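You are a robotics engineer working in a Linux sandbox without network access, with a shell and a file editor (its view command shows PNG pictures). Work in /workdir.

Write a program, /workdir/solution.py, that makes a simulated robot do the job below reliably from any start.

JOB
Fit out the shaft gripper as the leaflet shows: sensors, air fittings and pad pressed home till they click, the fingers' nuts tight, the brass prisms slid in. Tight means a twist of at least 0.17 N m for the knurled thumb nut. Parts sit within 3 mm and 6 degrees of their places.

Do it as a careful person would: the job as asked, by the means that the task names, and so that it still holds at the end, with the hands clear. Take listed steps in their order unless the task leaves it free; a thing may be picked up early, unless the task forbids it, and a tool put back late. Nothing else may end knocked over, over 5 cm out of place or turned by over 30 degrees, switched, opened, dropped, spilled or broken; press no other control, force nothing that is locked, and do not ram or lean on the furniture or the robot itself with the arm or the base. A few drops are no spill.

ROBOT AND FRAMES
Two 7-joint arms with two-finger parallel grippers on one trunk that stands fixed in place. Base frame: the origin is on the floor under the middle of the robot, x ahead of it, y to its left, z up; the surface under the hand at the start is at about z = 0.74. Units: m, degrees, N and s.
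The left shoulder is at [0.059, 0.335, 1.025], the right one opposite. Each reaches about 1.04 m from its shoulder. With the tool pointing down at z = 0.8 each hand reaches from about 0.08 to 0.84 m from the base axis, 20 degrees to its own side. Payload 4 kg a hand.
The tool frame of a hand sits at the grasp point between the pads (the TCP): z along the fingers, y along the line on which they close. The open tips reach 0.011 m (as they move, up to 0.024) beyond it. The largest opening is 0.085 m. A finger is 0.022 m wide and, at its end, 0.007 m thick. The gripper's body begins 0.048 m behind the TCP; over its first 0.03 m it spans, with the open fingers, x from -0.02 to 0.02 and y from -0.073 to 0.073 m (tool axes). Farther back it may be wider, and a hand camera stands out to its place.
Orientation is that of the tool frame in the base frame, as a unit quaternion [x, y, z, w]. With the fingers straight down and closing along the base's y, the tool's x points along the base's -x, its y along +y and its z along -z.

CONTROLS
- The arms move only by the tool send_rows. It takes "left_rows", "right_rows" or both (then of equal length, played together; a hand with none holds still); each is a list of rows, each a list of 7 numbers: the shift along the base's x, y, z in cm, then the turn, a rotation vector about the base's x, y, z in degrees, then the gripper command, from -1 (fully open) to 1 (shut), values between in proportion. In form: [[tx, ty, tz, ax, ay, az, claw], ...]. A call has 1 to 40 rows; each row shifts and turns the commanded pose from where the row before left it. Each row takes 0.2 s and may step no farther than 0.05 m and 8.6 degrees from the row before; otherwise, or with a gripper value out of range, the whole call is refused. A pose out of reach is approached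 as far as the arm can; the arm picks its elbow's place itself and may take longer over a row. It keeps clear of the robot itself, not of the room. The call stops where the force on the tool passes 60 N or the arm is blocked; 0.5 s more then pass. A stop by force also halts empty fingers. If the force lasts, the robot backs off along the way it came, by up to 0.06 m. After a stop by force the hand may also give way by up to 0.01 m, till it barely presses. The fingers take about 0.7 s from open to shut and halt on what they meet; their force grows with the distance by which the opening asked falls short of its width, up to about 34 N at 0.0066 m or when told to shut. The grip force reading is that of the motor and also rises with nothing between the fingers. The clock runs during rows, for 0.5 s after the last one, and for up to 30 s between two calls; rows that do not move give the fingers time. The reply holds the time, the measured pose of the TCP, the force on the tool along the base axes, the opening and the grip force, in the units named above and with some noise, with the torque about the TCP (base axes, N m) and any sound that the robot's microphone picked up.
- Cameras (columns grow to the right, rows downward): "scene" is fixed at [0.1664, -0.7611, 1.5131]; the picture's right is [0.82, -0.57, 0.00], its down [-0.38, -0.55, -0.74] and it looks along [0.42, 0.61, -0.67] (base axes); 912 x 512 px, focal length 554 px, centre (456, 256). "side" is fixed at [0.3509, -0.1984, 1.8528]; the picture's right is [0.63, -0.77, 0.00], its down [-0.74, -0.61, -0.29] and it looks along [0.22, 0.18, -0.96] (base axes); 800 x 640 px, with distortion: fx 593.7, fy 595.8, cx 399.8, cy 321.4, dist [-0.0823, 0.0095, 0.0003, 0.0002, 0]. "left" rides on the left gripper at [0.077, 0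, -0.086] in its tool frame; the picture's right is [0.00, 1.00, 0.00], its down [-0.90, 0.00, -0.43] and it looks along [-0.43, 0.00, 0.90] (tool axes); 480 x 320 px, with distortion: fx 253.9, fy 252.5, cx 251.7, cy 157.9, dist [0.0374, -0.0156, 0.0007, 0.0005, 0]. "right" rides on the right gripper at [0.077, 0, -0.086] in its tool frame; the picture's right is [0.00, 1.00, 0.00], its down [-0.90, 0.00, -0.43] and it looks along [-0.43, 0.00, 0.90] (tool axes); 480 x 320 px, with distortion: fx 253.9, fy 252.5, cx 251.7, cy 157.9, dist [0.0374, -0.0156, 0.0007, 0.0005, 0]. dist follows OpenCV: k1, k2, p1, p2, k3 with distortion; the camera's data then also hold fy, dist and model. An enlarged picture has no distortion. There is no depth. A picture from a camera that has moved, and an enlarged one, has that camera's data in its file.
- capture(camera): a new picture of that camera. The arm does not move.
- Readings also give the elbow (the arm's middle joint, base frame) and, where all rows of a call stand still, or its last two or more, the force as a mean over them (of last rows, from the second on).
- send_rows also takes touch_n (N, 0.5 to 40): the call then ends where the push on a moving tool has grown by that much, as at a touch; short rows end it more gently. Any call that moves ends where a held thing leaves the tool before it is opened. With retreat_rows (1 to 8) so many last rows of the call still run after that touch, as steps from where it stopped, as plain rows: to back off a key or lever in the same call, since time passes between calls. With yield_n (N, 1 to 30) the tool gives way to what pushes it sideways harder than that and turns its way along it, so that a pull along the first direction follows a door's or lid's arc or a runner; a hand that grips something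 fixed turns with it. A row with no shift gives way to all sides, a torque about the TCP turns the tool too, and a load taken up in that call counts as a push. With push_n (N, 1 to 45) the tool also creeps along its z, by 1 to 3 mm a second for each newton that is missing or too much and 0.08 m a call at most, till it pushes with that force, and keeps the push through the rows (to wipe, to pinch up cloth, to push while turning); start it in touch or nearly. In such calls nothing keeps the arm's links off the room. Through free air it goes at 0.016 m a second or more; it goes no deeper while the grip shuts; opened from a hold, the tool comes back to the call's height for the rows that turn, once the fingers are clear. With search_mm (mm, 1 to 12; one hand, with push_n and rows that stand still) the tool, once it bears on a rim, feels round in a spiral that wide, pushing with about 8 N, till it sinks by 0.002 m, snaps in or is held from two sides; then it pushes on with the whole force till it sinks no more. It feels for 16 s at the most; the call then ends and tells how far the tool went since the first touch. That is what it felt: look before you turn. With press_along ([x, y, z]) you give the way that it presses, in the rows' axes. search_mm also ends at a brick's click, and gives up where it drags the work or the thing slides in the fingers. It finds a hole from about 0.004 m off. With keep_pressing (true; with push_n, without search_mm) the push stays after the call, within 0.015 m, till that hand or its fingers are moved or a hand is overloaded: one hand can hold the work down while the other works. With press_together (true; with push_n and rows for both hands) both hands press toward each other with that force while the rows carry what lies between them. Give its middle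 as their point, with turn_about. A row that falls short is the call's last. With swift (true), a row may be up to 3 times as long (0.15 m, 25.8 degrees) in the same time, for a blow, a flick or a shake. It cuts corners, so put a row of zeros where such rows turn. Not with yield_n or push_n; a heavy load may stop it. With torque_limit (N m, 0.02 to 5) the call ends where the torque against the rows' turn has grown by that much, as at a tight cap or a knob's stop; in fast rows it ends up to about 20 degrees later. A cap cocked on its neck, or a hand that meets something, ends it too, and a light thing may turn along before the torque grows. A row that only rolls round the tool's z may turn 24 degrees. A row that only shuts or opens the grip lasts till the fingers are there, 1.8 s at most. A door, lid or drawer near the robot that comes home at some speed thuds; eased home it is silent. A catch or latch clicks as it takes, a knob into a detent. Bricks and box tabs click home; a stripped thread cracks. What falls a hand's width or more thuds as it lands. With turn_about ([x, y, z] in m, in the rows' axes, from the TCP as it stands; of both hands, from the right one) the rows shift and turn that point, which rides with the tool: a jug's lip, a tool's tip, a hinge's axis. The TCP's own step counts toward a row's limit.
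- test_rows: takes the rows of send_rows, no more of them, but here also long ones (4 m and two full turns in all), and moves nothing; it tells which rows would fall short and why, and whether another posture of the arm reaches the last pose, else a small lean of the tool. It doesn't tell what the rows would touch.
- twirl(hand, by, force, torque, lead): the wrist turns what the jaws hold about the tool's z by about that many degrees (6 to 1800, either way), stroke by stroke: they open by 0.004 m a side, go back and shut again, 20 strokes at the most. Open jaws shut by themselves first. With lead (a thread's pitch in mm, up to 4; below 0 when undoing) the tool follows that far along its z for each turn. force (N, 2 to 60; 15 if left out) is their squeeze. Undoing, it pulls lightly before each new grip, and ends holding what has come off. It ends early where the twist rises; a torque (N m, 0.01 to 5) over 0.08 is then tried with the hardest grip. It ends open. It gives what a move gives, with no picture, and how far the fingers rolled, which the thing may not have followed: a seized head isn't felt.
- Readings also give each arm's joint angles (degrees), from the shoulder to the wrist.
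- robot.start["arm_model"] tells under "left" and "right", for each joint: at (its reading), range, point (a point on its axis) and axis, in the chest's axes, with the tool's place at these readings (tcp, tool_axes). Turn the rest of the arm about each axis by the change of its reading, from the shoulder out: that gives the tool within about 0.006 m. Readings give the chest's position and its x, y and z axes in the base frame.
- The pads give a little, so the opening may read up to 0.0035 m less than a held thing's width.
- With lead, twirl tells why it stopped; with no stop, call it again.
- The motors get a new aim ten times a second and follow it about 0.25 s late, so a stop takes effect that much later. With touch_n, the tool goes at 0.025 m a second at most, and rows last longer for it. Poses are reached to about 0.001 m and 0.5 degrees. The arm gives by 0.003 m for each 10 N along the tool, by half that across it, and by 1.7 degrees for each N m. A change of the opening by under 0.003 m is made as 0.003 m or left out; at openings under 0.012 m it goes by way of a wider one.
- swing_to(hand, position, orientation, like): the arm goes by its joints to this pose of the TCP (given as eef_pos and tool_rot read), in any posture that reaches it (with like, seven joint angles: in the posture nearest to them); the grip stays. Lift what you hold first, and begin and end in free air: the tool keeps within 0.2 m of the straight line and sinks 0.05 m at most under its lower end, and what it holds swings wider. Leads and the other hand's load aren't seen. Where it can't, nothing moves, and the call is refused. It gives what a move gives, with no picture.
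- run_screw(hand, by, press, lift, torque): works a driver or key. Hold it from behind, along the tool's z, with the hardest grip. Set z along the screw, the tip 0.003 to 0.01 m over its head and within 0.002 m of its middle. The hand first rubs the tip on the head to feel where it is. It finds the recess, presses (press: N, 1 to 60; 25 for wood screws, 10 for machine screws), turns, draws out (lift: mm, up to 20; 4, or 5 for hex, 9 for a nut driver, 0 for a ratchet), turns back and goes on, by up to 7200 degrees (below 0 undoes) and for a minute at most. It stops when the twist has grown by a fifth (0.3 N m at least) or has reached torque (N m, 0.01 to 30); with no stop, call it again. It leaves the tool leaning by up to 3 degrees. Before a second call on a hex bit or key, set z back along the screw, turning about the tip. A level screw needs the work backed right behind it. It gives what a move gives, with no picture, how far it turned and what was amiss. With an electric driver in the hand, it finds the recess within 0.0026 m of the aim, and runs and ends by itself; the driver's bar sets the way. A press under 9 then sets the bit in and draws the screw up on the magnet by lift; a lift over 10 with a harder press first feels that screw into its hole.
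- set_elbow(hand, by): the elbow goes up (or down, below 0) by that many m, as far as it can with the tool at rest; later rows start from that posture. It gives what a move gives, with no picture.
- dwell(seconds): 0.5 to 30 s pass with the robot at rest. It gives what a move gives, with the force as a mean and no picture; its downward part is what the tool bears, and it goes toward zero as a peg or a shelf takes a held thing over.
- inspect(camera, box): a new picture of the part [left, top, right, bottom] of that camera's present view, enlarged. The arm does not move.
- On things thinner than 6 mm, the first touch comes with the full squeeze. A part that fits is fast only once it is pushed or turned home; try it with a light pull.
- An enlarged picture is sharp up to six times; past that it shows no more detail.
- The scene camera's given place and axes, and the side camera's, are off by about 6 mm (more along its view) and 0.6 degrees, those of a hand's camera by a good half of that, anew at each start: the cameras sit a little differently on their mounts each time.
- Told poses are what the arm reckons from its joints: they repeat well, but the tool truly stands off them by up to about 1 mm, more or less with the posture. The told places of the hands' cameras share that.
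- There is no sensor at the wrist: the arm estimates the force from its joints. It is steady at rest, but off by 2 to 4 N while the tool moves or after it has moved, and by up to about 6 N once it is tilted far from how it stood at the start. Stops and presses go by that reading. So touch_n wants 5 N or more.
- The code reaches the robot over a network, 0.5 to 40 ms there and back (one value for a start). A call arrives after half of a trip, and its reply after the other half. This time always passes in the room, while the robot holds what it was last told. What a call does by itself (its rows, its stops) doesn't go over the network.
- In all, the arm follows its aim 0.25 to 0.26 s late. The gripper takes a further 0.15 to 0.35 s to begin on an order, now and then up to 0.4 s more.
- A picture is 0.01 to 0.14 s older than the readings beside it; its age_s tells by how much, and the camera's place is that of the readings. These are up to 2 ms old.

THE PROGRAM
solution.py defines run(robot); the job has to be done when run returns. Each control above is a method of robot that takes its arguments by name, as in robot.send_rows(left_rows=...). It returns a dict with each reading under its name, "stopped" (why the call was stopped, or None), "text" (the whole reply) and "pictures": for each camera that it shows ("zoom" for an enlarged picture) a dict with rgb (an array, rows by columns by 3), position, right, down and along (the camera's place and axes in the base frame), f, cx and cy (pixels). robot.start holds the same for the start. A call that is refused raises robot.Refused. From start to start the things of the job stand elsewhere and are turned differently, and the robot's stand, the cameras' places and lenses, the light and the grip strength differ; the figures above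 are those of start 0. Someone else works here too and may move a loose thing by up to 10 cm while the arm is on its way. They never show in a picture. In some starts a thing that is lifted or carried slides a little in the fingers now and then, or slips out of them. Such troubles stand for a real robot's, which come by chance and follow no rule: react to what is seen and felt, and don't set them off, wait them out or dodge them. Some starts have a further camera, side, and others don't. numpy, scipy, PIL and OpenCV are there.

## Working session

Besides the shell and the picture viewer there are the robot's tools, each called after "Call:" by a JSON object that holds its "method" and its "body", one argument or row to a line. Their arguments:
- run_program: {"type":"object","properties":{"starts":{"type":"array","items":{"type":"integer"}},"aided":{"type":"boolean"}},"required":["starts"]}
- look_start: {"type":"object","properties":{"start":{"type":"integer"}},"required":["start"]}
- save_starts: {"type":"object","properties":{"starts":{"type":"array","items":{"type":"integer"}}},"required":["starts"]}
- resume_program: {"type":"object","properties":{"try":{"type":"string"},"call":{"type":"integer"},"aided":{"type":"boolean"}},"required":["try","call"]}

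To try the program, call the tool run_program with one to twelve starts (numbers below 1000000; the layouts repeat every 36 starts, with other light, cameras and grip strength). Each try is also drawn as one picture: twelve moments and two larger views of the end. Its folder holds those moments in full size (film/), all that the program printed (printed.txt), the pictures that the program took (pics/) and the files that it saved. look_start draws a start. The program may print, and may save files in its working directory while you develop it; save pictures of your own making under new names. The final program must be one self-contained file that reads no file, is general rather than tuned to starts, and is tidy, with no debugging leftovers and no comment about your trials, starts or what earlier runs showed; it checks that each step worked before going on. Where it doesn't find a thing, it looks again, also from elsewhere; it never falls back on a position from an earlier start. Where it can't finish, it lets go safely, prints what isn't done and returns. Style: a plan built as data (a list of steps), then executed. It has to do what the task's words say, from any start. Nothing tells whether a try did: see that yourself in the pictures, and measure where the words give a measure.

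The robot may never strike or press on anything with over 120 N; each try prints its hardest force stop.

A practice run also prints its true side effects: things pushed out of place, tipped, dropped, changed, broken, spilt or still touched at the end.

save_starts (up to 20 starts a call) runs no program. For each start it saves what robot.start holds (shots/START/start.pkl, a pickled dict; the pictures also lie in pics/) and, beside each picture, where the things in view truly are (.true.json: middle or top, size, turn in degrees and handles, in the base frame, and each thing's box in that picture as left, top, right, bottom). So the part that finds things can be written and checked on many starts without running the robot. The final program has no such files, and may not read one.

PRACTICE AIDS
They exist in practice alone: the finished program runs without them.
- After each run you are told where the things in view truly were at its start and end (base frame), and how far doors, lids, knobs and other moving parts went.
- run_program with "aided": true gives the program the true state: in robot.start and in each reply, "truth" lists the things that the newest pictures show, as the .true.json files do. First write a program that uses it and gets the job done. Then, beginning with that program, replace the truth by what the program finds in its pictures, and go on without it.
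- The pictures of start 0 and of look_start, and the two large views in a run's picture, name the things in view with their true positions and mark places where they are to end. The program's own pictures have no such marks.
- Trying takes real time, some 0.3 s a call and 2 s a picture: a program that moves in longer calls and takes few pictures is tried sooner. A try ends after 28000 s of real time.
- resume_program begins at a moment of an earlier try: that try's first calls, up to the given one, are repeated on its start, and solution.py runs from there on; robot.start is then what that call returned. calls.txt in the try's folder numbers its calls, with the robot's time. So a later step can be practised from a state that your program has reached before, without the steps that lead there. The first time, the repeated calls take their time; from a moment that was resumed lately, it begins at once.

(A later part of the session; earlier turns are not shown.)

```bash
cd /workdir && cat src/h_bench.py src/i_look.py
```

```text
# ---------------------------------------------------------------- what stands on the bench, and the room round it

@dataclass(eq=False)
class Thing:
    kind: Kind
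    pose: np.ndarray
    score: float = 1.0
    seen_from: float = 0.0      # the camera's distance when the pose was measured

    @property
    def middle(self):
        return apply(self.pose, self.kind.shape.middle)

    @property
    def on_bench(self):
        return apply(self.pose, self.kind.shape.corners)[:, 2].min() < TABLE_Z + 0.01


@cache
def rests_of(kind):
    """The poses in which a part rests on the bench with its middle over the origin: upright, then fallen."""
    rests = []
    for down in (-UP, *kind.falls):
        T = pose(rotvec=unit(np.cross(UP, down) + (0, 1e-9, 0)) * angle_between(-UP, np.array(down)))
        lowest = apply(T, kind.shape.corners)[:, 2].min()
        rests.append(shifted(T, (*-apply(T, kind.shape.middle)[:2], TABLE_Z - lowest)))
    return rests


MAP_FROM, MAP_SIZE, COARSE = np.array([0.1, -0.8]), (1100, 1600), 4
MARGINS = (1, 3, 6, 12)
CRAMPED = (25.0, 8.0, 2.0, 0.0)


@cache
def coarse_grid():
    cells = np.stack(np.meshgrid(*[np.arange(COARSE / 2, n, COARSE) for n in MAP_SIZE], indexing="ij"), axis=-1)
    return np.dstack([MAP_FROM + cells * MM, np.full(cells.shape[:2], TABLE_Z)])


def bare_and_foreign(overviews, known):
    """Which cells of the bench were seen bare, and how high whatever else stands there is taken to be.

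    overviews lists pictures with their maps of green.
    """
    grid = coarse_grid()
    bare, other = np.zeros((2, *grid.shape[:2]), bool)
    for view, green_map in overviews:
        pixels = view.project(grid)
        seen = view.inside(pixels) & (lookup(np.float32(view.covered(known)), pixels) < 0.01)
        green = lookup(green_map, pixels) > 0.4
        bare |= seen & green
        other |= seen & ~green
    foreign = cv2.morphologyEx(np.uint8(other & ~bare), cv2.MORPH_OPEN, np.ones((3, 3)))
    return bare, np.minimum(0.033 + 1.8 * depth_inside(foreign) * COARSE * MM, 0.28) * foreign


class Room:
    """The heights of things over the bench, cell by cell of 1 mm, also widened by each of the MARGINS."""

    def __init__(self, foreign, things):
        self.heights = grown = cv2.resize(np.float32(foreign), None, fx=COARSE, fy=COARSE, interpolation=cv2.INTER_NEAREST)
        for shape, T in things:
            for solid in shape.solids:
                self._add(solid, T)
        self.widened = []
        for margin in range(1, MARGINS[-1] + 1):
            grown = cv2.dilate(grown, cv2.getStructuringElement(cv2.MORPH_CROSS if margin % 2 else cv2.MORPH_RECT, (3, 3)))
            if margin in MARGINS:
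                self.widened.append(grown)

    def _add(self, solid, T):
        cells = self._cells(apply(T, solid.corners))
        (i0, j0), (i1, j1) = cells.min(0), cells.max(0) + 1
        floor = np.dstack([MAP_FROM + np.mgrid[i0:i1, j0:j1].transpose(1, 2, 0) * MM, np.full((i1 - i0, j1 - j0), TABLE_Z)])
        slope = solid.planes[:, :3] @ T[2, :3]
        slope[np.abs(slope) < 1e-6] = 1e-6
        rise = (0.3 * MM - apply(inverse(T), floor) @ solid.planes[:, :3].T - solid.planes[:, 3]) / slope
        top, bottom = rise[..., slope > 0].min(-1), rise[..., slope < 0].max(-1)
        self.heights[i0:i1, j0:j1] = np.maximum(self.heights[i0:i1, j0:j1], np.where(top > bottom, top, 0))

    @staticmethod
    def _cells(points):
        return np.clip(np.round((points[:, :2] - MAP_FROM) / MM).astype(int), 0, np.array(MAP_SIZE) - 1)

    def _depth(self, heights, points, margin):
        below = heights[tuple(self._cells(points).T)]
        return float((TABLE_Z + below + np.where(below > 0, min(margin, 3), 1) * MM - points[:, 2]).max())

    def blocks(self, points):
        return self._depth(self.heights, points, 0) > 0

    def lift_needed(self, points):
        return self._depth(self.widened[-1], points, MARGINS[-1])

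    def cost(self, points):
        """Nothing where the points are well clear, more the tighter it is, infinite where they would touch."""
        cost = np.inf
        for heights, margin, cramped in zip(self.widened, MARGINS, CRAMPED):
            if self._depth(heights, points, margin) > 0:
                break
            cost = cramped
        return cost


# ---------------------------------------------------------------- choosing a hand and a grasp

PICK_GAP, RELEASE_GAP = 0.010, 0.006
LOOK_HEIGHT = 0.05


@dataclass(eq=False)
class Grasp:
    tool: np.ndarray    # in the part's frame
    grip: Grip

    @property
    def width(self):
        return self.grip.width * MM

    @cached_property
    def let_go(self):
        """How far above its seat the part is when the jaws have to open."""
        if not self.grip.stays_above:
            return 0.0
        return (self.grip.stays_above + 3.5) * MM - apply(self.tool, jaws_outline(self.width))[:, 2].min()

    def cramping(self, room, tool, gap):
        """How tight it is at a tool pose for the hand, which opens by a gap there."""
        if room.blocks(apply(tool, jaws_outline(self.width))):
            return np.inf
        return room.cost(apply(tool, hand_outline(self.width + gap)))


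@cache
def grasps_of(kind, for_seating):
    """Each grip of a kind, with the hand pitched to any angle about the line on which the jaws close."""
    grasps = []
    for grip in kind.grips:
        if not (for_seating and grip.aside):
            near = hand_outline((grip.width + 3) * MM)
            near = near[near[:, 2] > -0.07]
            for aside, flip, pitch in itertools.product({grip.aside, -grip.aside}, (0, 180), range(-180, 180, 5)):
                tool = (on_body(*grip.at, grip.yaw + flip) @ pose(rotvec=(0, 180 + pitch, 0))
                        @ pose((aside * MM, 0, grip.beyond * MM - tip_depth(grip.width * MM))))
                if kind.shape.distance(apply(tool, near)).min() > 0:
                    grasps.append(Grasp(tool, grip))
    return grasps


@dataclass
class Transfer:
    cost: float
    hand: Hand = None
    thing: Thing = None
    grasp: Grasp = None
    start: np.ndarray = None
    goal: np.ndarray = None
    to_seat: bool = False


def cheapest(costs, extra, limit):
    """The index with the least costs[i] + extra(i) under a limit, and that sum; extra is asked as seldom as can be."""
    best = None
    for i in np.argsort(costs):
        if costs[i] >= limit:
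            break
        cost = costs[i] + extra(i)
        if cost < limit:
            best, limit = i, cost
    return best, np.inf if best is None else limit


def plan_transfer(hands, thing, goals, room, onward=None, best=Transfer(np.inf)):
    """The easiest way to take a thing and put it at one of the goals, or the best so far if none is easier.

    The goals are seats, unless onward tells for each what it would cost to go on from there.
    """
    to_seat = onward is None
    grasps = grasps_of(thing.kind, to_seat)
    tools = np.array([g.tool for g in grasps])[:, None]
    starts, goals = thing.pose @ np.array(thing.kind.alike), np.array(goals)
    picks, puts = starts @ tools, goals @ tools
    for hand in hands:
        pick_effort = hand.effort(picks, 0.02)
        put_effort = (1.5 * hand.effort(puts, (thing.kind.lead_in + 6) * MM) if to_seat
                      else 0.5 * hand.effort(puts, 0.02) + onward)
        least = pick_effort.min(1) + put_effort.min(1) + [g.grip.cost for g in grasps]
        for g in np.argsort(least):
            if least[g] >= best.cost:
                break
            grasp, limit = grasps[g], best.cost - grasps[g].grip.cost

            def at_pick(i):
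                eye = (raised(picks[g, i], LOOK_HEIGHT) @ CAMERA_MOUNT)[:3, 3]
                return grasp.cramping(room, picks[g, i], PICK_GAP) + 12 * room.blocks(np.linspace(thing.middle, eye, 40)[3:])

            def at_put(i):
                return grasp.cramping(room, raised(puts[g, i], to_seat * grasp.let_go), RELEASE_GAP)

            j, put = cheapest(put_effort[g], at_put, limit - pick_effort[g].min())
            i, pick = cheapest(pick_effort[g], at_pick, limit - put if j is not None else -1)
            if i is not None:
                best = Transfer(grasp.grip.cost + pick + put, hand, thing, grasp, starts[i], goals[j], to_seat)
    return best


def plan_stroke(hands, seat, room):
    """The hand and its tool poses, in turning order, for a long and easy stroke that runs a nut down."""
    best = (np.inf, None, None)
    for grasp in (g for g in grasps_of(NUTS, True) if tilt_of(g.tool) > 140):
        tools = seat @ np.array(ROUND[::-1]) @ grasp.tool
        cramping = np.array([grasp.cramping(room, T, RELEASE_GAP) for T in tools])
        for hand in hands:
            costs = 2 * hand.effort(tools, 0.012) + cramping + grasp.grip.cost
            for first, length in itertools.product(range(-len(tools), 0), range(2, 9)):
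                stroke = np.arange(first, first + length + 1)
                best = min(best, (costs[stroke].mean() + 60 / length, hand, tools[stroke]), key=lambda b: b[0])
    return best[1:]


# ---------------------------------------------------------------- looking over the bench

PARK = (0.44, 0.52, 1.07, 120)
STATIONS = [(0.37, 0.12, 1.06, 30), (0.67, 0.12, 1.02, 35), (0.67, 0.42, 1.02, 55), (0.42, 0.45, 1.06, 60)]
OTHER_STATIONS = [(0.5, 0.5, 1.04, 230), (0.7, 0.3, 1.0, 250), (0.62, 0.0, 1.02, 170), (0.42, 0.2, 1.02, 280)]
SURE, LIKELY = 0.62, 0.48


class Workplace:
    """The two hands and what they have seen: the body, the loose parts and all that is in the way."""

    def __init__(self, robot):
        self.hands = [Hand(robot, name) for name in SIDES]
        self.mishaps = (Trouble, robot.Refused)
        self.hand = None        # the one at work
        self.body = self.holder = None
        self.body_for = {}      # the body's pose as each arm reckons it
        self.loose = []
        self.fitted = {}        # for each step, its part's pose in the body's frame
        self.overviews = []
        self.explained = []     # all that was ever found in the overviews, as (shape, pose)
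        self.bare, self.foreign = bare_and_foreign([], [])

    def standing(self, but=None):
        """All known things, as (shape, pose); but leaves out a loose thing, a step's part or a shape."""
        things = [(BODY, self.body), (HOLDER, self.holder)]
        things += [(step.kind.shape, self.body @ T) for step, T in self.fitted.items() if step is not but]
        things += [(thing.kind.shape, thing.pose) for thing in self.loose if thing is not but]
        return [(shape, T) for shape, T in things if T is not None and shape is not but]

    def room(self, but=None):
        return Room(self.foreign, self.standing(but))

    # -- getting about

    @staticmethod
    def station(hand, place):
        x, y, z, yaw = place
        return pointing_down(x, y * hand.side, z, yaw * hand.side)

    def park(self, hand):
        goal = self.station(hand, PARK)
        if norm((goal - hand.pose)[:3, 3]) > 0.09:
            self.travel(hand, goal)
        if abs(hand.joints[2]) > 45 or hand.joints[1] < 5:
            hand.swing(goal)

    def use(self, hand):
        """Gets the other hand out of this one's way."""
        if hand is not self.hand:
            self.park(self.hands[hand is self.hands[0]])
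            self.hand, self.body = hand, self.body_for.get(hand, self.body)

    def travel(self, hand, goal, load=(), descend=True):
        """Goes up, across and down to a goal, with the hand and the points of its load above all that is known."""
        points = np.vstack([hand_outline(hand.opening), np.reshape(load, (-1, 3))])
        room, start = self.room(), hand.pose
        level = max(max(T[2, 3], TABLE_Z + 0.095 - (points @ T[2, :3]).min()) for T in (start, goal))
        for _ in range(4):
            ends = [hand.eased(raised(T, level - T[2, 3])) for T in (start, goal)]
            lift = 0.012 + max(room.lift_needed(apply(T, points)) for T in hand.path(ends, 0.015)[1])
            if lift < 0.002:
                break
            level += lift
        up, down = ([hand.eased(raised(T, height)) for height in (0.02, 0.05) if T[2, 3] + height < level - 0.01]
                    for T in (start, goal))
        hand.move(*up, *ends, *(down[::-1] + [goal] if descend else []))

    def nearest_hand(self, point):
        return min(self.hands, key=lambda hand: norm(point - hand.shoulder) - 0.06 * (hand is self.hand))

    def face(self, point, distance, roll):
        """Brings a camera to bear on a point; tells whose it is."""
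        hand = self.nearest_hand(point)
        self.use(hand)
        self.travel(hand, hand.viewpoint(point, distance, roll), descend=False)
        hand.set_opening(WIDEST)
        return hand

    # -- the body and the cameras

    def body_in_view(self, hand):
        view = hand.look()
        score, T = spot_body(view)
        found = max((refine([view], BODY, T @ flat(0, 0, 0, yaw), (0.01, 0.01, 0.004, 0.3, 0.3, 4), (6, 4, 3, 2, 1.5))
                     for yaw in (0, 180)), key=lambda f: f.score)
        note("spot", view.n, round(score, 2), round(found.score, 2))
        if score > 0.35 and found.score > SURE and view.inside(view.project(apply(found.pose, BODY.corners))).mean() > 0.8:
            return flat(*found.pose[:2, 3], TABLE_Z, yaw_of(found.pose))
        return None

    def find_body(self):
        for place, hand in itertools.product([None] + STATIONS + OTHER_STATIONS, self.hands):
            if place:
                self.use(hand)
                self.travel(hand, self.station(hand, place))
            self.body = self.body_in_view(hand)
            if self.body is not None:
                return
        raise Trouble("the gripper's body was not found")

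    def calibrate(self, hand):
        """Finds how a camera sits on its hand, and where the body is for that hand, from the jaws and the body."""
        of_body, of_jaws = [], []
        for roll, opening in ((120, 0.06), (30, 0.025)):
            self.travel(hand, hand.viewpoint(apply(self.body, (0, 0, DECK_TOP * MM)), 0.17, roll))
            hand.set_opening(opening)
            of_body.append(hand.look(apply(self.body, BODY.corners), 0.01))
            of_jaws.append(hand.look(np.vstack([apply(hand.pose @ T, JAW.corners) for T in jaw_poses(opening)]), 0.01))
            of_jaws[-1].covers = []
        jaws = [(view, T) for view in of_jaws for T in jaw_poses(view.opening)]

        def error(x):
            return pose(x[:3], x[3:6])

        def body(x):
            return self.body @ pose(x[6:9], x[9:12])

        def jaws_in_camera(x):
            return [inverse(CAMERA_MOUNT @ error(x)) @ T for _, T in jaws]

        def all_in_camera(x):
            return jaws_in_camera(x) + [inverse(v.tool @ CAMERA_MOUNT @ error(x)) @ body(x) for v in of_body]

        sigma = [0.004] * 3 + [0.4] * 3 + [0.01, 0.01, 0.001, 0.05, 0.05, 1.0]
        sightings = [(view, JAW, ()) for view, _ in jaws]
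        x, _ = fit_edges(sightings, jaws_in_camera, sigma, (10, 6, 4, 2, 1))
        sightings += [(view, BODY, ()) for view in of_body]
        x, matches = fit_edges(sightings, all_in_camera, sigma, (8, 5, 3, 2, 1, 0.6, 0.5), x)
        note("CAL", hand.name, np.round(x * np.tile([1000] * 3 + [1] * 3, 2), 2), [round(m.support(), 2) for m in matches])
        if np.mean([m.support() for m in matches]) < LIKELY:
            raise Trouble(f"the {hand.name} camera could not be set against the jaws and the body")
        hand.mount_error = error(x)
        self.body = self.body_for[hand] = flat(*body(x)[:3, 3], yaw_of(body(x)))

    def follow_body(self, views, reach, covers=()):
        """Brings the body's pose up to date, if it shows within reach (mm) of where it was."""
        sigma = (0.6 * reach * MM, 0.6 * reach * MM, 1e-5, 1e-3, 1e-3, (reach / 5) ** 2)
        reaches = [r for r in (12, 8, 5, 3, 2, 1.5, 1, 0.6, 0.4) if r <= reach]
        found = refine(views, BODY, self.body, sigma, reaches, self.standing(but=BODY) + list(covers))
        note("body", views[0].n, round(found.score, 2), delta(self.body, found.pose)[[0, 1, 5]])
        if found.score > 0.4:
            self.body_for = {hand: found.pose @ inverse(self.body) @ T for hand, T in self.body_for.items()}
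            self.body = found.pose
        return found.score > 0.4

    def refind_body(self):
        """Looks for the body round where it was, in case it has been pushed."""
        for roll in (60, -60, 120):
            middle = apply(self.body, BODY.middle)
            hand = self.face(middle, 0.2, roll)
            turns = [self.body @ flat(0, 0, 0, yaw) for yaw in range(-30, 31, 3)]
            found = recognise(hand.look(), BODY, turns, middle, 0.11, pixel=2 * MM)
            note("refind", round(found.score, 2), delta(self.body, found.pose))
            if found.score > LIKELY:
                moved = flat(*found.pose[:2, 3], self.body[2, 3], yaw_of(found.pose)) @ inverse(self.body)
                self.body, self.body_for = moved @ self.body, {h: moved @ T for h, T in self.body_for.items()}
                return
        raise Trouble("the gripper's body is no longer to be seen")

    # -- the loose parts

    def enter(self, thing):
        self.loose = [other for other in self.loose if norm(thing.middle - other.middle) > 0.012] + [thing]
        self.explained.append((thing.kind.shape, thing.pose))

    def scan(self, hand, kinds, fallen_too=False):
        """Enters the parts that a hand sees from where it is."""
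        view = hand.look()
        self.overviews.append((view, np.float32(colour_maps(view)["green"])))
        for thing in self.loose:
            distance = norm((thing.pose - view.camera)[:3, 3])
            if distance < 0.9 * thing.seen_from:
                found = refine([view], thing.kind.shape, thing.pose, ON_BENCH, (6, 4, 3, 2), self.standing(but=thing))
                if found.score > SURE and found.in_sight > 0.9:
                    note("   better", thing.kind.name, round(found.score, 2), wdelta(thing.pose, found.pose)[[0, 1, 5]])
                    thing.pose, thing.seen_from = found.pose, distance

        def finds(shape, colour, patch, attitudes):
            within = unexplained(view, self.standing(), 56)
            for place in blobs(view, colour, TABLE_Z + shape.middle[2] / (1 + fallen_too), patch, 30 * patch, within):
                x, y, _ = apply(inverse(self.body), place)
                if abs(x) < 0.45 and abs(y) < 0.65 and view.inside(view.project(place), 15):
                    closer = hand.look(place, 2 * shape.radius)
                    found = recognise(closer, shape, attitudes, place, shape.radius, self.standing())
                    note("  ", colour, closer.n, np.round(apply(found.pose, shape.middle), 3), round(tilt_of(found.pose)), round(found.score, 2))
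                    if found.score > SURE and found.in_sight > 0.6:
                        yield found

        if self.holder is None and SENSORS in kinds:
            for found in itertools.islice(finds(HOLDER, "wood", 1.5e-3, all_round(flat(0, 0, TABLE_Z), 6)[:30]), 1):
                self.holder = found.pose
                self.explained.append((HOLDER, found.pose))
                for x in (-28, 28):
                    self.enter(Thing(SENSORS, found.pose @ on_body(x, 0, 8)))
        for kind in (k for k in kinds if fallen_too or k is not SENSORS):
            upright, *fallen = rests_of(kind)
            attitudes = all_round(upright, 360 if kind.round else 7.5)
            attitudes += [T for rest in fallen if fallen_too for T in all_round(rest, 7.5)]
            for found in finds(kind.shape, kind.colour, kind.patch, attitudes):
                self.enter(Thing(kind, found.pose, found.score, norm((found.pose - view.camera)[:3, 3])))
        view.lighten()

    def map_bench(self):
        self.bare, self.foreign = bare_and_foreign(self.overviews, self.explained + self.standing())

    def survey(self):
        for hand in self.hands:
            hand.swing(self.station(hand, (0.42, 0.22, 1.08, 30)))
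        self.find_body()
        for hand in self.hands:
            self.use(hand)
            self.calibrate(hand)
            self.explained.append((BODY, self.body))
            hand.set_opening(WIDEST)
            for place in STATIONS:
                self.travel(hand, self.station(hand, place))
                self.scan(hand, KINDS)
        self.map_bench()

    def search(self, kind, near=None):
        """Looks for one more part of a kind, round a place or else all over the bench; tells whether one turned up."""
        known = list(self.loose)

        def lookouts():
            if near is not None:
                for distance, roll in ((0.2, 60), (0.24, -60), (0.28, 125), (0.28, 0)):
                    yield self.face(np.r_[near[:2], TABLE_Z], distance, roll)
            else:
                for hand, place in itertools.product(self.hands, STATIONS + OTHER_STATIONS):
                    self.use(hand)
                    self.travel(hand, self.station(hand, place))
                    hand.set_opening(WIDEST)
                    yield hand

        for looking in lookouts():
            self.scan(looking, [kind], fallen_too=True)
            if self.loose != known:
                break
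        self.map_bench()
        return self.loose != known

    def clear_spot(self, thing, room):
        """A place on the bare bench, with much room round it, that both hands reach."""
        grid = coarse_grid()[..., :2]
        bench = cv2.morphologyEx(np.uint8(self.bare), cv2.MORPH_CLOSE, np.ones((25, 25)))
        clearance = depth_inside(bench & (room.heights[2::COARSE, 2::COARSE] == 0)) * COARSE * MM
        nearer, farther = np.sort([np.linalg.norm(grid - hand.shoulder[:2], axis=-1) for hand in self.hands], axis=0)
        merit = (np.minimum(clearance, 0.08) - 0.3 * np.maximum(farther - 0.62, 0) - 0.3 * np.maximum(0.45 - nearer, 0)
                 - 0.01 * np.linalg.norm(grid - thing.middle[:2], axis=-1))
        return grid[np.unravel_index(merit.argmax(), merit.shape)]
```

```bash
cd /workdir && cat src/d_fit.py src/e_find.py
```

```text
# ---------------------------------------------------------------- pictures, and shapes fitted to their edges

class View:
    """An undistorted picture of a hand's camera, with the tool's pose and the jaws' opening at that time."""

    def __init__(self, picture, tool, camera_in_tool, opening):
        self.rgb = np.asarray(picture["rgb"], np.float32)
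        self.f = float(picture["f"])
        self.centre = np.array([picture["cx"], picture["cy"]]) - 0.5
        self.tool, self.opening = tool, opening
        self.camera = tool @ camera_in_tool
        self.covers = [(JAW_WITH_LINKS, tool @ jaw) for jaw in jaw_poses(opening)]
        self.maps = None
        self._blurred = {}

    def lighten(self):
        """Drops what can be worked out again."""
        self.rgb, self.maps, self._blurred = np.uint8(self.rgb), None, {}

    def pixels(self, in_camera):
        return self.f * in_camera[..., :2] / np.maximum(in_camera[..., 2:], 0.01) + self.centre

    def project(self, points):
        return self.pixels(apply(inverse(self.camera), points))

    def inside(self, pixels, border=2.0):
        return ((pixels > border) & (pixels < np.array(self.rgb.shape[1::-1]) - 1 - border)).all(-1)

    def on_level(self, pixels, z):
        rays = np.c_[(np.atleast_2d(pixels) - self.centre) / self.f, np.ones(len(np.atleast_2d(pixels)))]
        rays = rays @ self.camera[:3, :3].T
        return self.camera[:3, 3] + rays * ((z - self.camera[2, 3]) / np.minimum(rays[:, 2:], -0.05))

    def colours(self, pixels, blur=0.6):
        if blur not in self._blurred:
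            self._blurred[blur] = cv2.GaussianBlur(self.rgb, (0, 0), blur)
        return lookup(self._blurred[blur], pixels)

    def covered(self, covers=()):
        """The pixels that the jaws and the given things take up."""
        mask = np.zeros(self.rgb.shape[:2], np.uint8)
        for shape, T in self.covers + list(covers):
            for solid in shape.solids:
                outline = cv2.convexHull(np.round(self.project(apply(T, solid.corners))).astype(np.int32))
                cv2.fillConvexPoly(mask, outline, 1)
        return cv2.dilate(mask, np.ones((5, 5))) > 0

    def unhidden(self, points, covers=()):
        """Which points of the base frame are in the picture and not behind the jaws or the given things."""
        free = self.inside(self.project(points))
        for shape, T in list(self.covers) + list(covers):
            to_shape = inverse(T)
            test = np.flatnonzero(free)
            free[test] = ~shape.hides(apply(to_shape, self.camera[:3, 3]), apply(to_shape, points[test]), 0.7 * MM)
        return free


def lookup(image, pixels):
    """The picture's values at fractional pixels, an array of any shape with 2 as its last size."""
    flat_pixels = pixels.reshape(-1, 2).astype(np.float32)
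    count = len(flat_pixels)
    grid = np.zeros(((count // 1024 + 1) * 1024, 2), np.float32)
    grid[:count] = flat_pixels
    values = cv2.remap(image, grid.reshape(-1, 1024, 2), None, cv2.INTER_LINEAR, borderMode=cv2.BORDER_REPLICATE)
    return values.reshape(-1, *image.shape[2:])[:count].reshape(pixels.shape[:-1] + image.shape[2:])


class Matches:
    """For the visible edges of a shape, the nearest clear edges of a picture."""

    def __init__(self, view, shape, in_camera, reach, covers=()):
        samples = shape.edges_seen_from(inverse(in_camera)[:3, 3])
        in_sight = view.unhidden(apply(view.camera @ in_camera, samples[:, :3]), covers)
        samples, self.in_sight = samples[in_sight], in_sight.sum() / max(len(in_sight), 1)
        self.view, self.points = view, samples[:, :3]
        self.scale = view.f * MM / max(apply(in_camera, shape.middle)[2], 0.05)
        at = view.pixels(apply(in_camera, self.points))
        run = view.pixels(apply(in_camera, self.points + 0.1 * MM * samples[:, 3:])) - at
        self.length = np.linalg.norm(run, axis=1) * shape.spacing / (0.1 * MM)
        tangent = unit(run)
        self.normal = tangent[:, ::-1] * (1, -1)
        self.reach = float(np.clip(reach * self.scale, 2.0, 60.0))
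        steps = np.arange(-int(self.reach) - 2, int(self.reach) + 3)
        line = at[:, None] + steps[:, None] * self.normal[:, None]
        colour = sum(view.colours(line + s * tangent[:, None]) for s in (-1.5, 0, 1.5)) / 3
        slope = np.linalg.norm(colour[:, 2:] - colour[:, :-2], axis=-1)
        contrast = slope / (colour[:, 1:-1].mean(-1) + 60)
        peak = (slope[:, 1:-1] >= slope[:, :-2]) & (slope[:, 1:-1] > slope[:, 2:])
        clear = np.clip((contrast[:, 1:-1] - 0.04) / 0.16, 0, 1) * peak
        merit = (clear + 0.3 * contrast[:, 1:-1] * peak) * np.exp(-(steps[2:-2] / self.reach) ** 2)
        k, rows = merit.argmax(1), np.arange(len(at))
        before, top, after = slope[rows, k], slope[rows, k + 1], slope[rows, k + 2]
        fraction = np.clip(0.5 * (after - before) / np.maximum(2 * top - before - after, 1e-6), -0.5, 0.5)
        self.offset = steps[2:-2][k] + fraction
        self.target = at + self.offset[:, None] * self.normal
        self.clear = clear[rows, k]

    def residuals(self, in_camera):
        return ((self.view.pixels(apply(in_camera, self.points)) - self.target) * self.normal).sum(1)

    def weights(self, residuals, tight):
        spread = max(0.6, self.reach * tight)
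        return self.clear * np.minimum(self.length / 8, 1) / (spread ** 2 + residuals ** 2)

    def support(self):
        """The share of the visible edges, by length, that the picture bears out."""
        near = np.exp(-(self.offset / max(1.2, 0.3 * self.scale)) ** 2)
        return float((np.minimum(3 * self.clear, 1) * near) @ self.length / max(self.length.sum(), 1.0))


def fit_edges(sightings, poses_of, sigma, reaches, start=None):
    """Finds the numbers x that lay shapes on the pictures' edges.

    sightings lists (view, shape, things that may hide it); poses_of(x) gives each shape's pose in its camera;
    sigma is how far each number may stray from 0; reaches (mm) is how far each round looks for an edge.
    """
    sigma = np.asarray(sigma, float)
    x = np.zeros(len(sigma)) if start is None else np.array(start, float)
    for reach in reaches:
        matches = [Matches(view, shape, T, reach, covers) for (view, shape, covers), T in zip(sightings, poses_of(x))]

        def residuals(at):
            return np.concatenate([m.residuals(T) for m, T in zip(matches, poses_of(at))])

        r = residuals(x)
        J = np.stack([(residuals(x + d) - r) / 1e-3 for d in np.diag(sigma * 1e-3)], axis=1)
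        cuts = np.cumsum([len(m.points) for m in matches])[:-1]
        step = np.zeros(len(x))
        for tight in (1.0, 0.5, 0.25, 0.15, 0.15):
            w = np.concatenate([m.weights(e, tight) for m, e in zip(matches, np.split(r + J @ step, cuts))])
            step = -np.linalg.solve(J.T @ (J * w[:, None]) + np.eye(len(x)), J.T @ (w * r) + x / sigma)
        x = x + step * sigma
    return x, [Matches(view, shape, T, reaches[-1], covers) for (view, shape, covers), T in zip(sightings, poses_of(x))]


# ---------------------------------------------------------------- finding things in a picture

def colour_maps(view):
    """For each colour of the kit, how well each pixel has it (0 to 1)."""
    if view.maps is None:
        rgb = cv2.GaussianBlur(view.rgb, (0, 0), 0.7)
        hue, sat, value = cv2.split(cv2.cvtColor(rgb / 255, cv2.COLOR_RGB2HSV))
        greenness = (rgb[..., 1] - rgb[..., 0]) / (rgb[..., 1] + 10)

        def tint(low, high, saturation):
            off = np.abs(wrap(hue - (low + high) / 2)) - (high - low) / 2
            return ramp(off, 5, 0) * ramp(sat, saturation - 0.1, saturation) * ramp(value, 0.08, 0.14)

        green = tint(85, 190, 0.12) * ramp(greenness, 0.04, 0.1)
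        light = value / (np.median(value[green > 0.5]) if (green > 0.5).mean() > 0.1 else 0.55)
        plain = ramp(sat * value, 0.2, 0.12)
        view.maps = {
            "green": green,
            "red": tint(-22, 9, 0.42),
            "orange": tint(10, 32, 0.45),
            "brown": tint(10, 40, 0.3) * ramp(light, 1.6, 1.3),
            "wood": tint(20, 45, 0.25),
            "brass": np.maximum(tint(37, 75, 0.32), ramp(value, 0.88, 0.96)),
            "blue": tint(200, 245, 0.4),
            "black": plain * np.maximum(ramp(light, 0.42, 0.3), ramp(light, 0.85, 0.7) * ramp(greenness, 0.12, 0.06)),
            "metal": plain * ramp(light, 0.6, 0.8) * ramp(greenness, 0.11, 0.06)}
    return view.maps


def coloured_spots(view, shape, T, covers=()):
    """Pixels at which a shape should show a telling colour, and those colours. Upright metal mirrors the bench."""
    rows, colours = shape.skin_seen_from(apply(inverse(T), view.camera[:3, 3]))
    points = apply(T, rows[:, :3])
    telling = (colours != "steel") & ((colours != "metal") | (rows[:, 3:] @ T[2, :3] > 0.8))
    telling &= view.unhidden(points, covers)
    return view.project(points[telling]), colours[telling]


def colour_agreement(view, shape, T, covers=()):
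    pixels, colours = coloured_spots(view, shape, T, covers)
    maps = colour_maps(view)
    return (sum(lookup(maps[c], pixels[colours == c]).sum() for c in set(colours)) + 1) / (len(colours) + 2)


def depth_inside(mask):
    return cv2.distanceTransform(np.uint8(mask), cv2.DIST_L2, 5)


def unexplained(view, known, widest):
    """The pixels that belong neither to the jaws, nor to known things, nor to something over widest pixels across."""
    wide = depth_inside((colour_maps(view)["green"] < 0.4) & ~(view.covered(known) ^ view.covered())) > widest / 2
    return ~view.covered(known) & (depth_inside(~wide) > widest / 2 + 2)


def blobs(view, colour, z, smallest, largest, within):
    """Where patches of a colour are, taken at height z; sizes are areas in m^2."""
    mask = (colour_maps(view)[colour] > 0.5) & within
    count, _, stats, middles = cv2.connectedComponentsWithStats(mask.astype(np.uint8))
    places = view.on_level(middles[1:], z) if count > 1 else np.zeros((0, 3))
    areas = stats[1:, cv2.CC_STAT_AREA] * (apply(inverse(view.camera), places)[:, 2] / view.f) ** 2
    order = np.argsort(-areas)
    return places[order][(areas[order] > smallest) & (areas[order] < largest)]


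class Matcher:
    """Slides a shape's outline and colours over a picture, shrunk to about a pixel a millimetre at one place."""

    def __init__(self, view, place, radius, pixel=MM):
        self.view = view
        per_metre = view.f / max(apply(inverse(view.camera), place)[2], 0.05)
        self.shrink = min(1.0, 1 / (per_metre * pixel))
        self.span = max(1, int(radius * per_metre * self.shrink))
        rgb = cv2.GaussianBlur(self._small(view.rgb), (0, 0), 0.6)
        gy, gx = np.gradient(rgb, axis=(0, 1)) / (rgb.mean(2, keepdims=True) + 60)
        xx, xy, yy = (gx * gx).sum(2), (gx * gy).sum(2), (gy * gy).sum(2)
        strength, angle = ramp(np.sqrt(xx + yy), 0.02, 0.09), 0.5 * np.arctan2(2 * xy, xx - yy)
        self.maps = {c: self._small(m) for c, m in colour_maps(view).items()}
        for k in range(12):
            response = (strength * np.cos(angle - k * np.pi / 12) ** 8).astype(np.float32)
            self.maps[k] = cv2.GaussianBlur(cv2.dilate(response, np.ones((3, 3))), (0, 0), 1.0)
        self.maps = {k: np.pad(m, self.span + 1) for k, m in self.maps.items()}

    def _small(self, image):
        return cv2.resize(np.float32(image), None, fx=self.shrink, fy=self.shrink, interpolation=cv2.INTER_AREA)

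    def _slide(self, pixels, keys, count):
        total = np.zeros((2 * self.span + 1,) * 2, np.float32)
        chosen = np.unique(np.linspace(0, len(keys) - 1, count).astype(int)) if len(keys) else []
        for i in chosen:
            u, v = ((pixels[i] + 0.5) * self.shrink).astype(int) + 1
            total += self.maps[keys[i]][v:v + len(total), u:u + len(total)]
        return total / max(len(chosen), count / 4)

    def best_shift(self, shape, T, covers=()):
        """How well the shape in this pose matches at best, and the pixel where its middle then is."""
        view = self.view
        samples = shape.edges_seen_from(apply(inverse(T), view.camera[:3, 3]), thin=3)
        samples = samples[view.unhidden(apply(T, samples[:, :3]), covers)]
        at = view.project(apply(T, samples[:, :3]))
        run = view.project(apply(T, samples[:, :3] + MM * samples[:, 3:])) - at
        directions = np.round(np.arctan2(run[:, 0], -run[:, 1]) * 12 / np.pi).astype(int) % 12
        score = self._slide(at, directions, 120) + 0.6 * self._slide(*coloured_spots(view, shape, T, covers), 60)
        v, u = np.unravel_index(score.argmax(), score.shape)
        return score[v, u] / 1.6, view.project(apply(T, shape.middle)) + (np.array([u, v]) - self.span) / self.shrink


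@dataclass
class Found:
    pose: np.ndarray
    support: float      # the share of its visible edges that the pictures bear out
    colour: float       # the share of its visible surface that has the right colour
    in_sight: float     # the share of its edges that nothing hides

    @property
    def score(self):
        return self.support * min(1.0, 0.3 + self.colour)


ON_BENCH = (0.01, 0.01, 0.0004, 0.01, 0.01, 8)
FREE = (0.005, 0.005, 0.005, 5, 5, 5)


def refine(views, shape, T, sigma, reaches, covers=(), axes=None):
    """Fits one thing to pictures. sigma: how far it may shift (m) and turn (degrees) along the given axes."""
    frame = pose(apply(T, shape.middle))
    if axes is not None:
        frame[:3, :3] = axes[:3, :3]
    in_frame = inverse(frame) @ T

    def moved(x):
        return frame @ pose(x[:3], x[3:]) @ in_frame

    x, matches = fit_edges([(v, shape, covers) for v in views],
                           lambda x: [inverse(v.camera) @ moved(x) for v in views], sigma, reaches)
    return Found(moved(x), float(np.mean([m.support() for m in matches])),
                 float(np.mean([colour_agreement(v, shape, moved(x), covers) for v in views])),
                 float(np.mean([m.in_sight for m in matches])))


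def recognise(view, shape, attitudes, place, radius, covers=(), sigma=ON_BENCH, keep=3, pixel=MM):
    """The best match of a shape near a place. attitudes are the poses it may have, apart from x and y."""
    sight = view.project(place)
    if not view.inside(sight):
        return Found(np.eye(4), 0.0, 0.0, 0.0)

    def put(T, pixel_of_middle):
        middle = apply(T, shape.middle)
        return shifted(T, view.on_level(pixel_of_middle, middle[2])[0] - middle)

    matcher = Matcher(view, place, radius, pixel)
    ranked = sorted(((*matcher.best_shift(shape, put(T, sight), covers), T) for T in attitudes), key=lambda r: -r[0])
    reaches = np.array([3, 2, 1.2, 0.8, 0.6]) * pixel / MM
    return max((refine([view], shape, put(T, at), sigma, reaches, covers) for _, at, T in ranked[:keep]),
               key=lambda found: found.score)


def all_round(T, step):
    return [flat(0, 0, 0, yaw) @ T for yaw in np.arange(0, 360, step)]


def spot_body(view):
    """Where the body's four bright slides on their dark deck show best: (how well, pose up to a half turn)."""
    cell, z = 0.004, TABLE_Z + SLIDE_TOP * MM
    xs, ys = np.arange(0.2, 1.1, cell), np.arange(-0.7, 0.7, cell)
    grid = np.stack([*np.meshgrid(xs, ys, indexing="ij"), np.full((len(xs), len(ys)), z)], axis=-1)
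    maps, pixels = colour_maps(view), view.project(grid)
    contrast = (maps["metal"] - maps["black"]) * ~view.covered()
    plan_view = np.float32(lookup(np.float32(contrast), pixels) * view.inside(pixels))
    local = np.stack(np.meshgrid(*[np.arange(-34, 35) * cell] * 2, [0], indexing="ij"), axis=-1)[:, :, 0]
    best = (-1.0, None)
    for yaw in range(-90, 90, 3):
        x, y = np.abs(apply(flat(0, 0, 0, -yaw), local) / MM).transpose(2, 0, 1)[:2]
        pattern = np.float32(2.0 * ((x > 20) & (x < 52) & (y > 30) & (y < 112)) - ((x < 58) & (y < 118)))
        _, score, _, (j, i) = cv2.minMaxLoc(cv2.matchTemplate(plan_view, pattern, cv2.TM_CCORR))
        score /= np.abs(pattern).sum()
        if score > best[0]:
            best = (score, flat(xs[i + 34], ys[j + 34], TABLE_Z, yaw))
    return best
```

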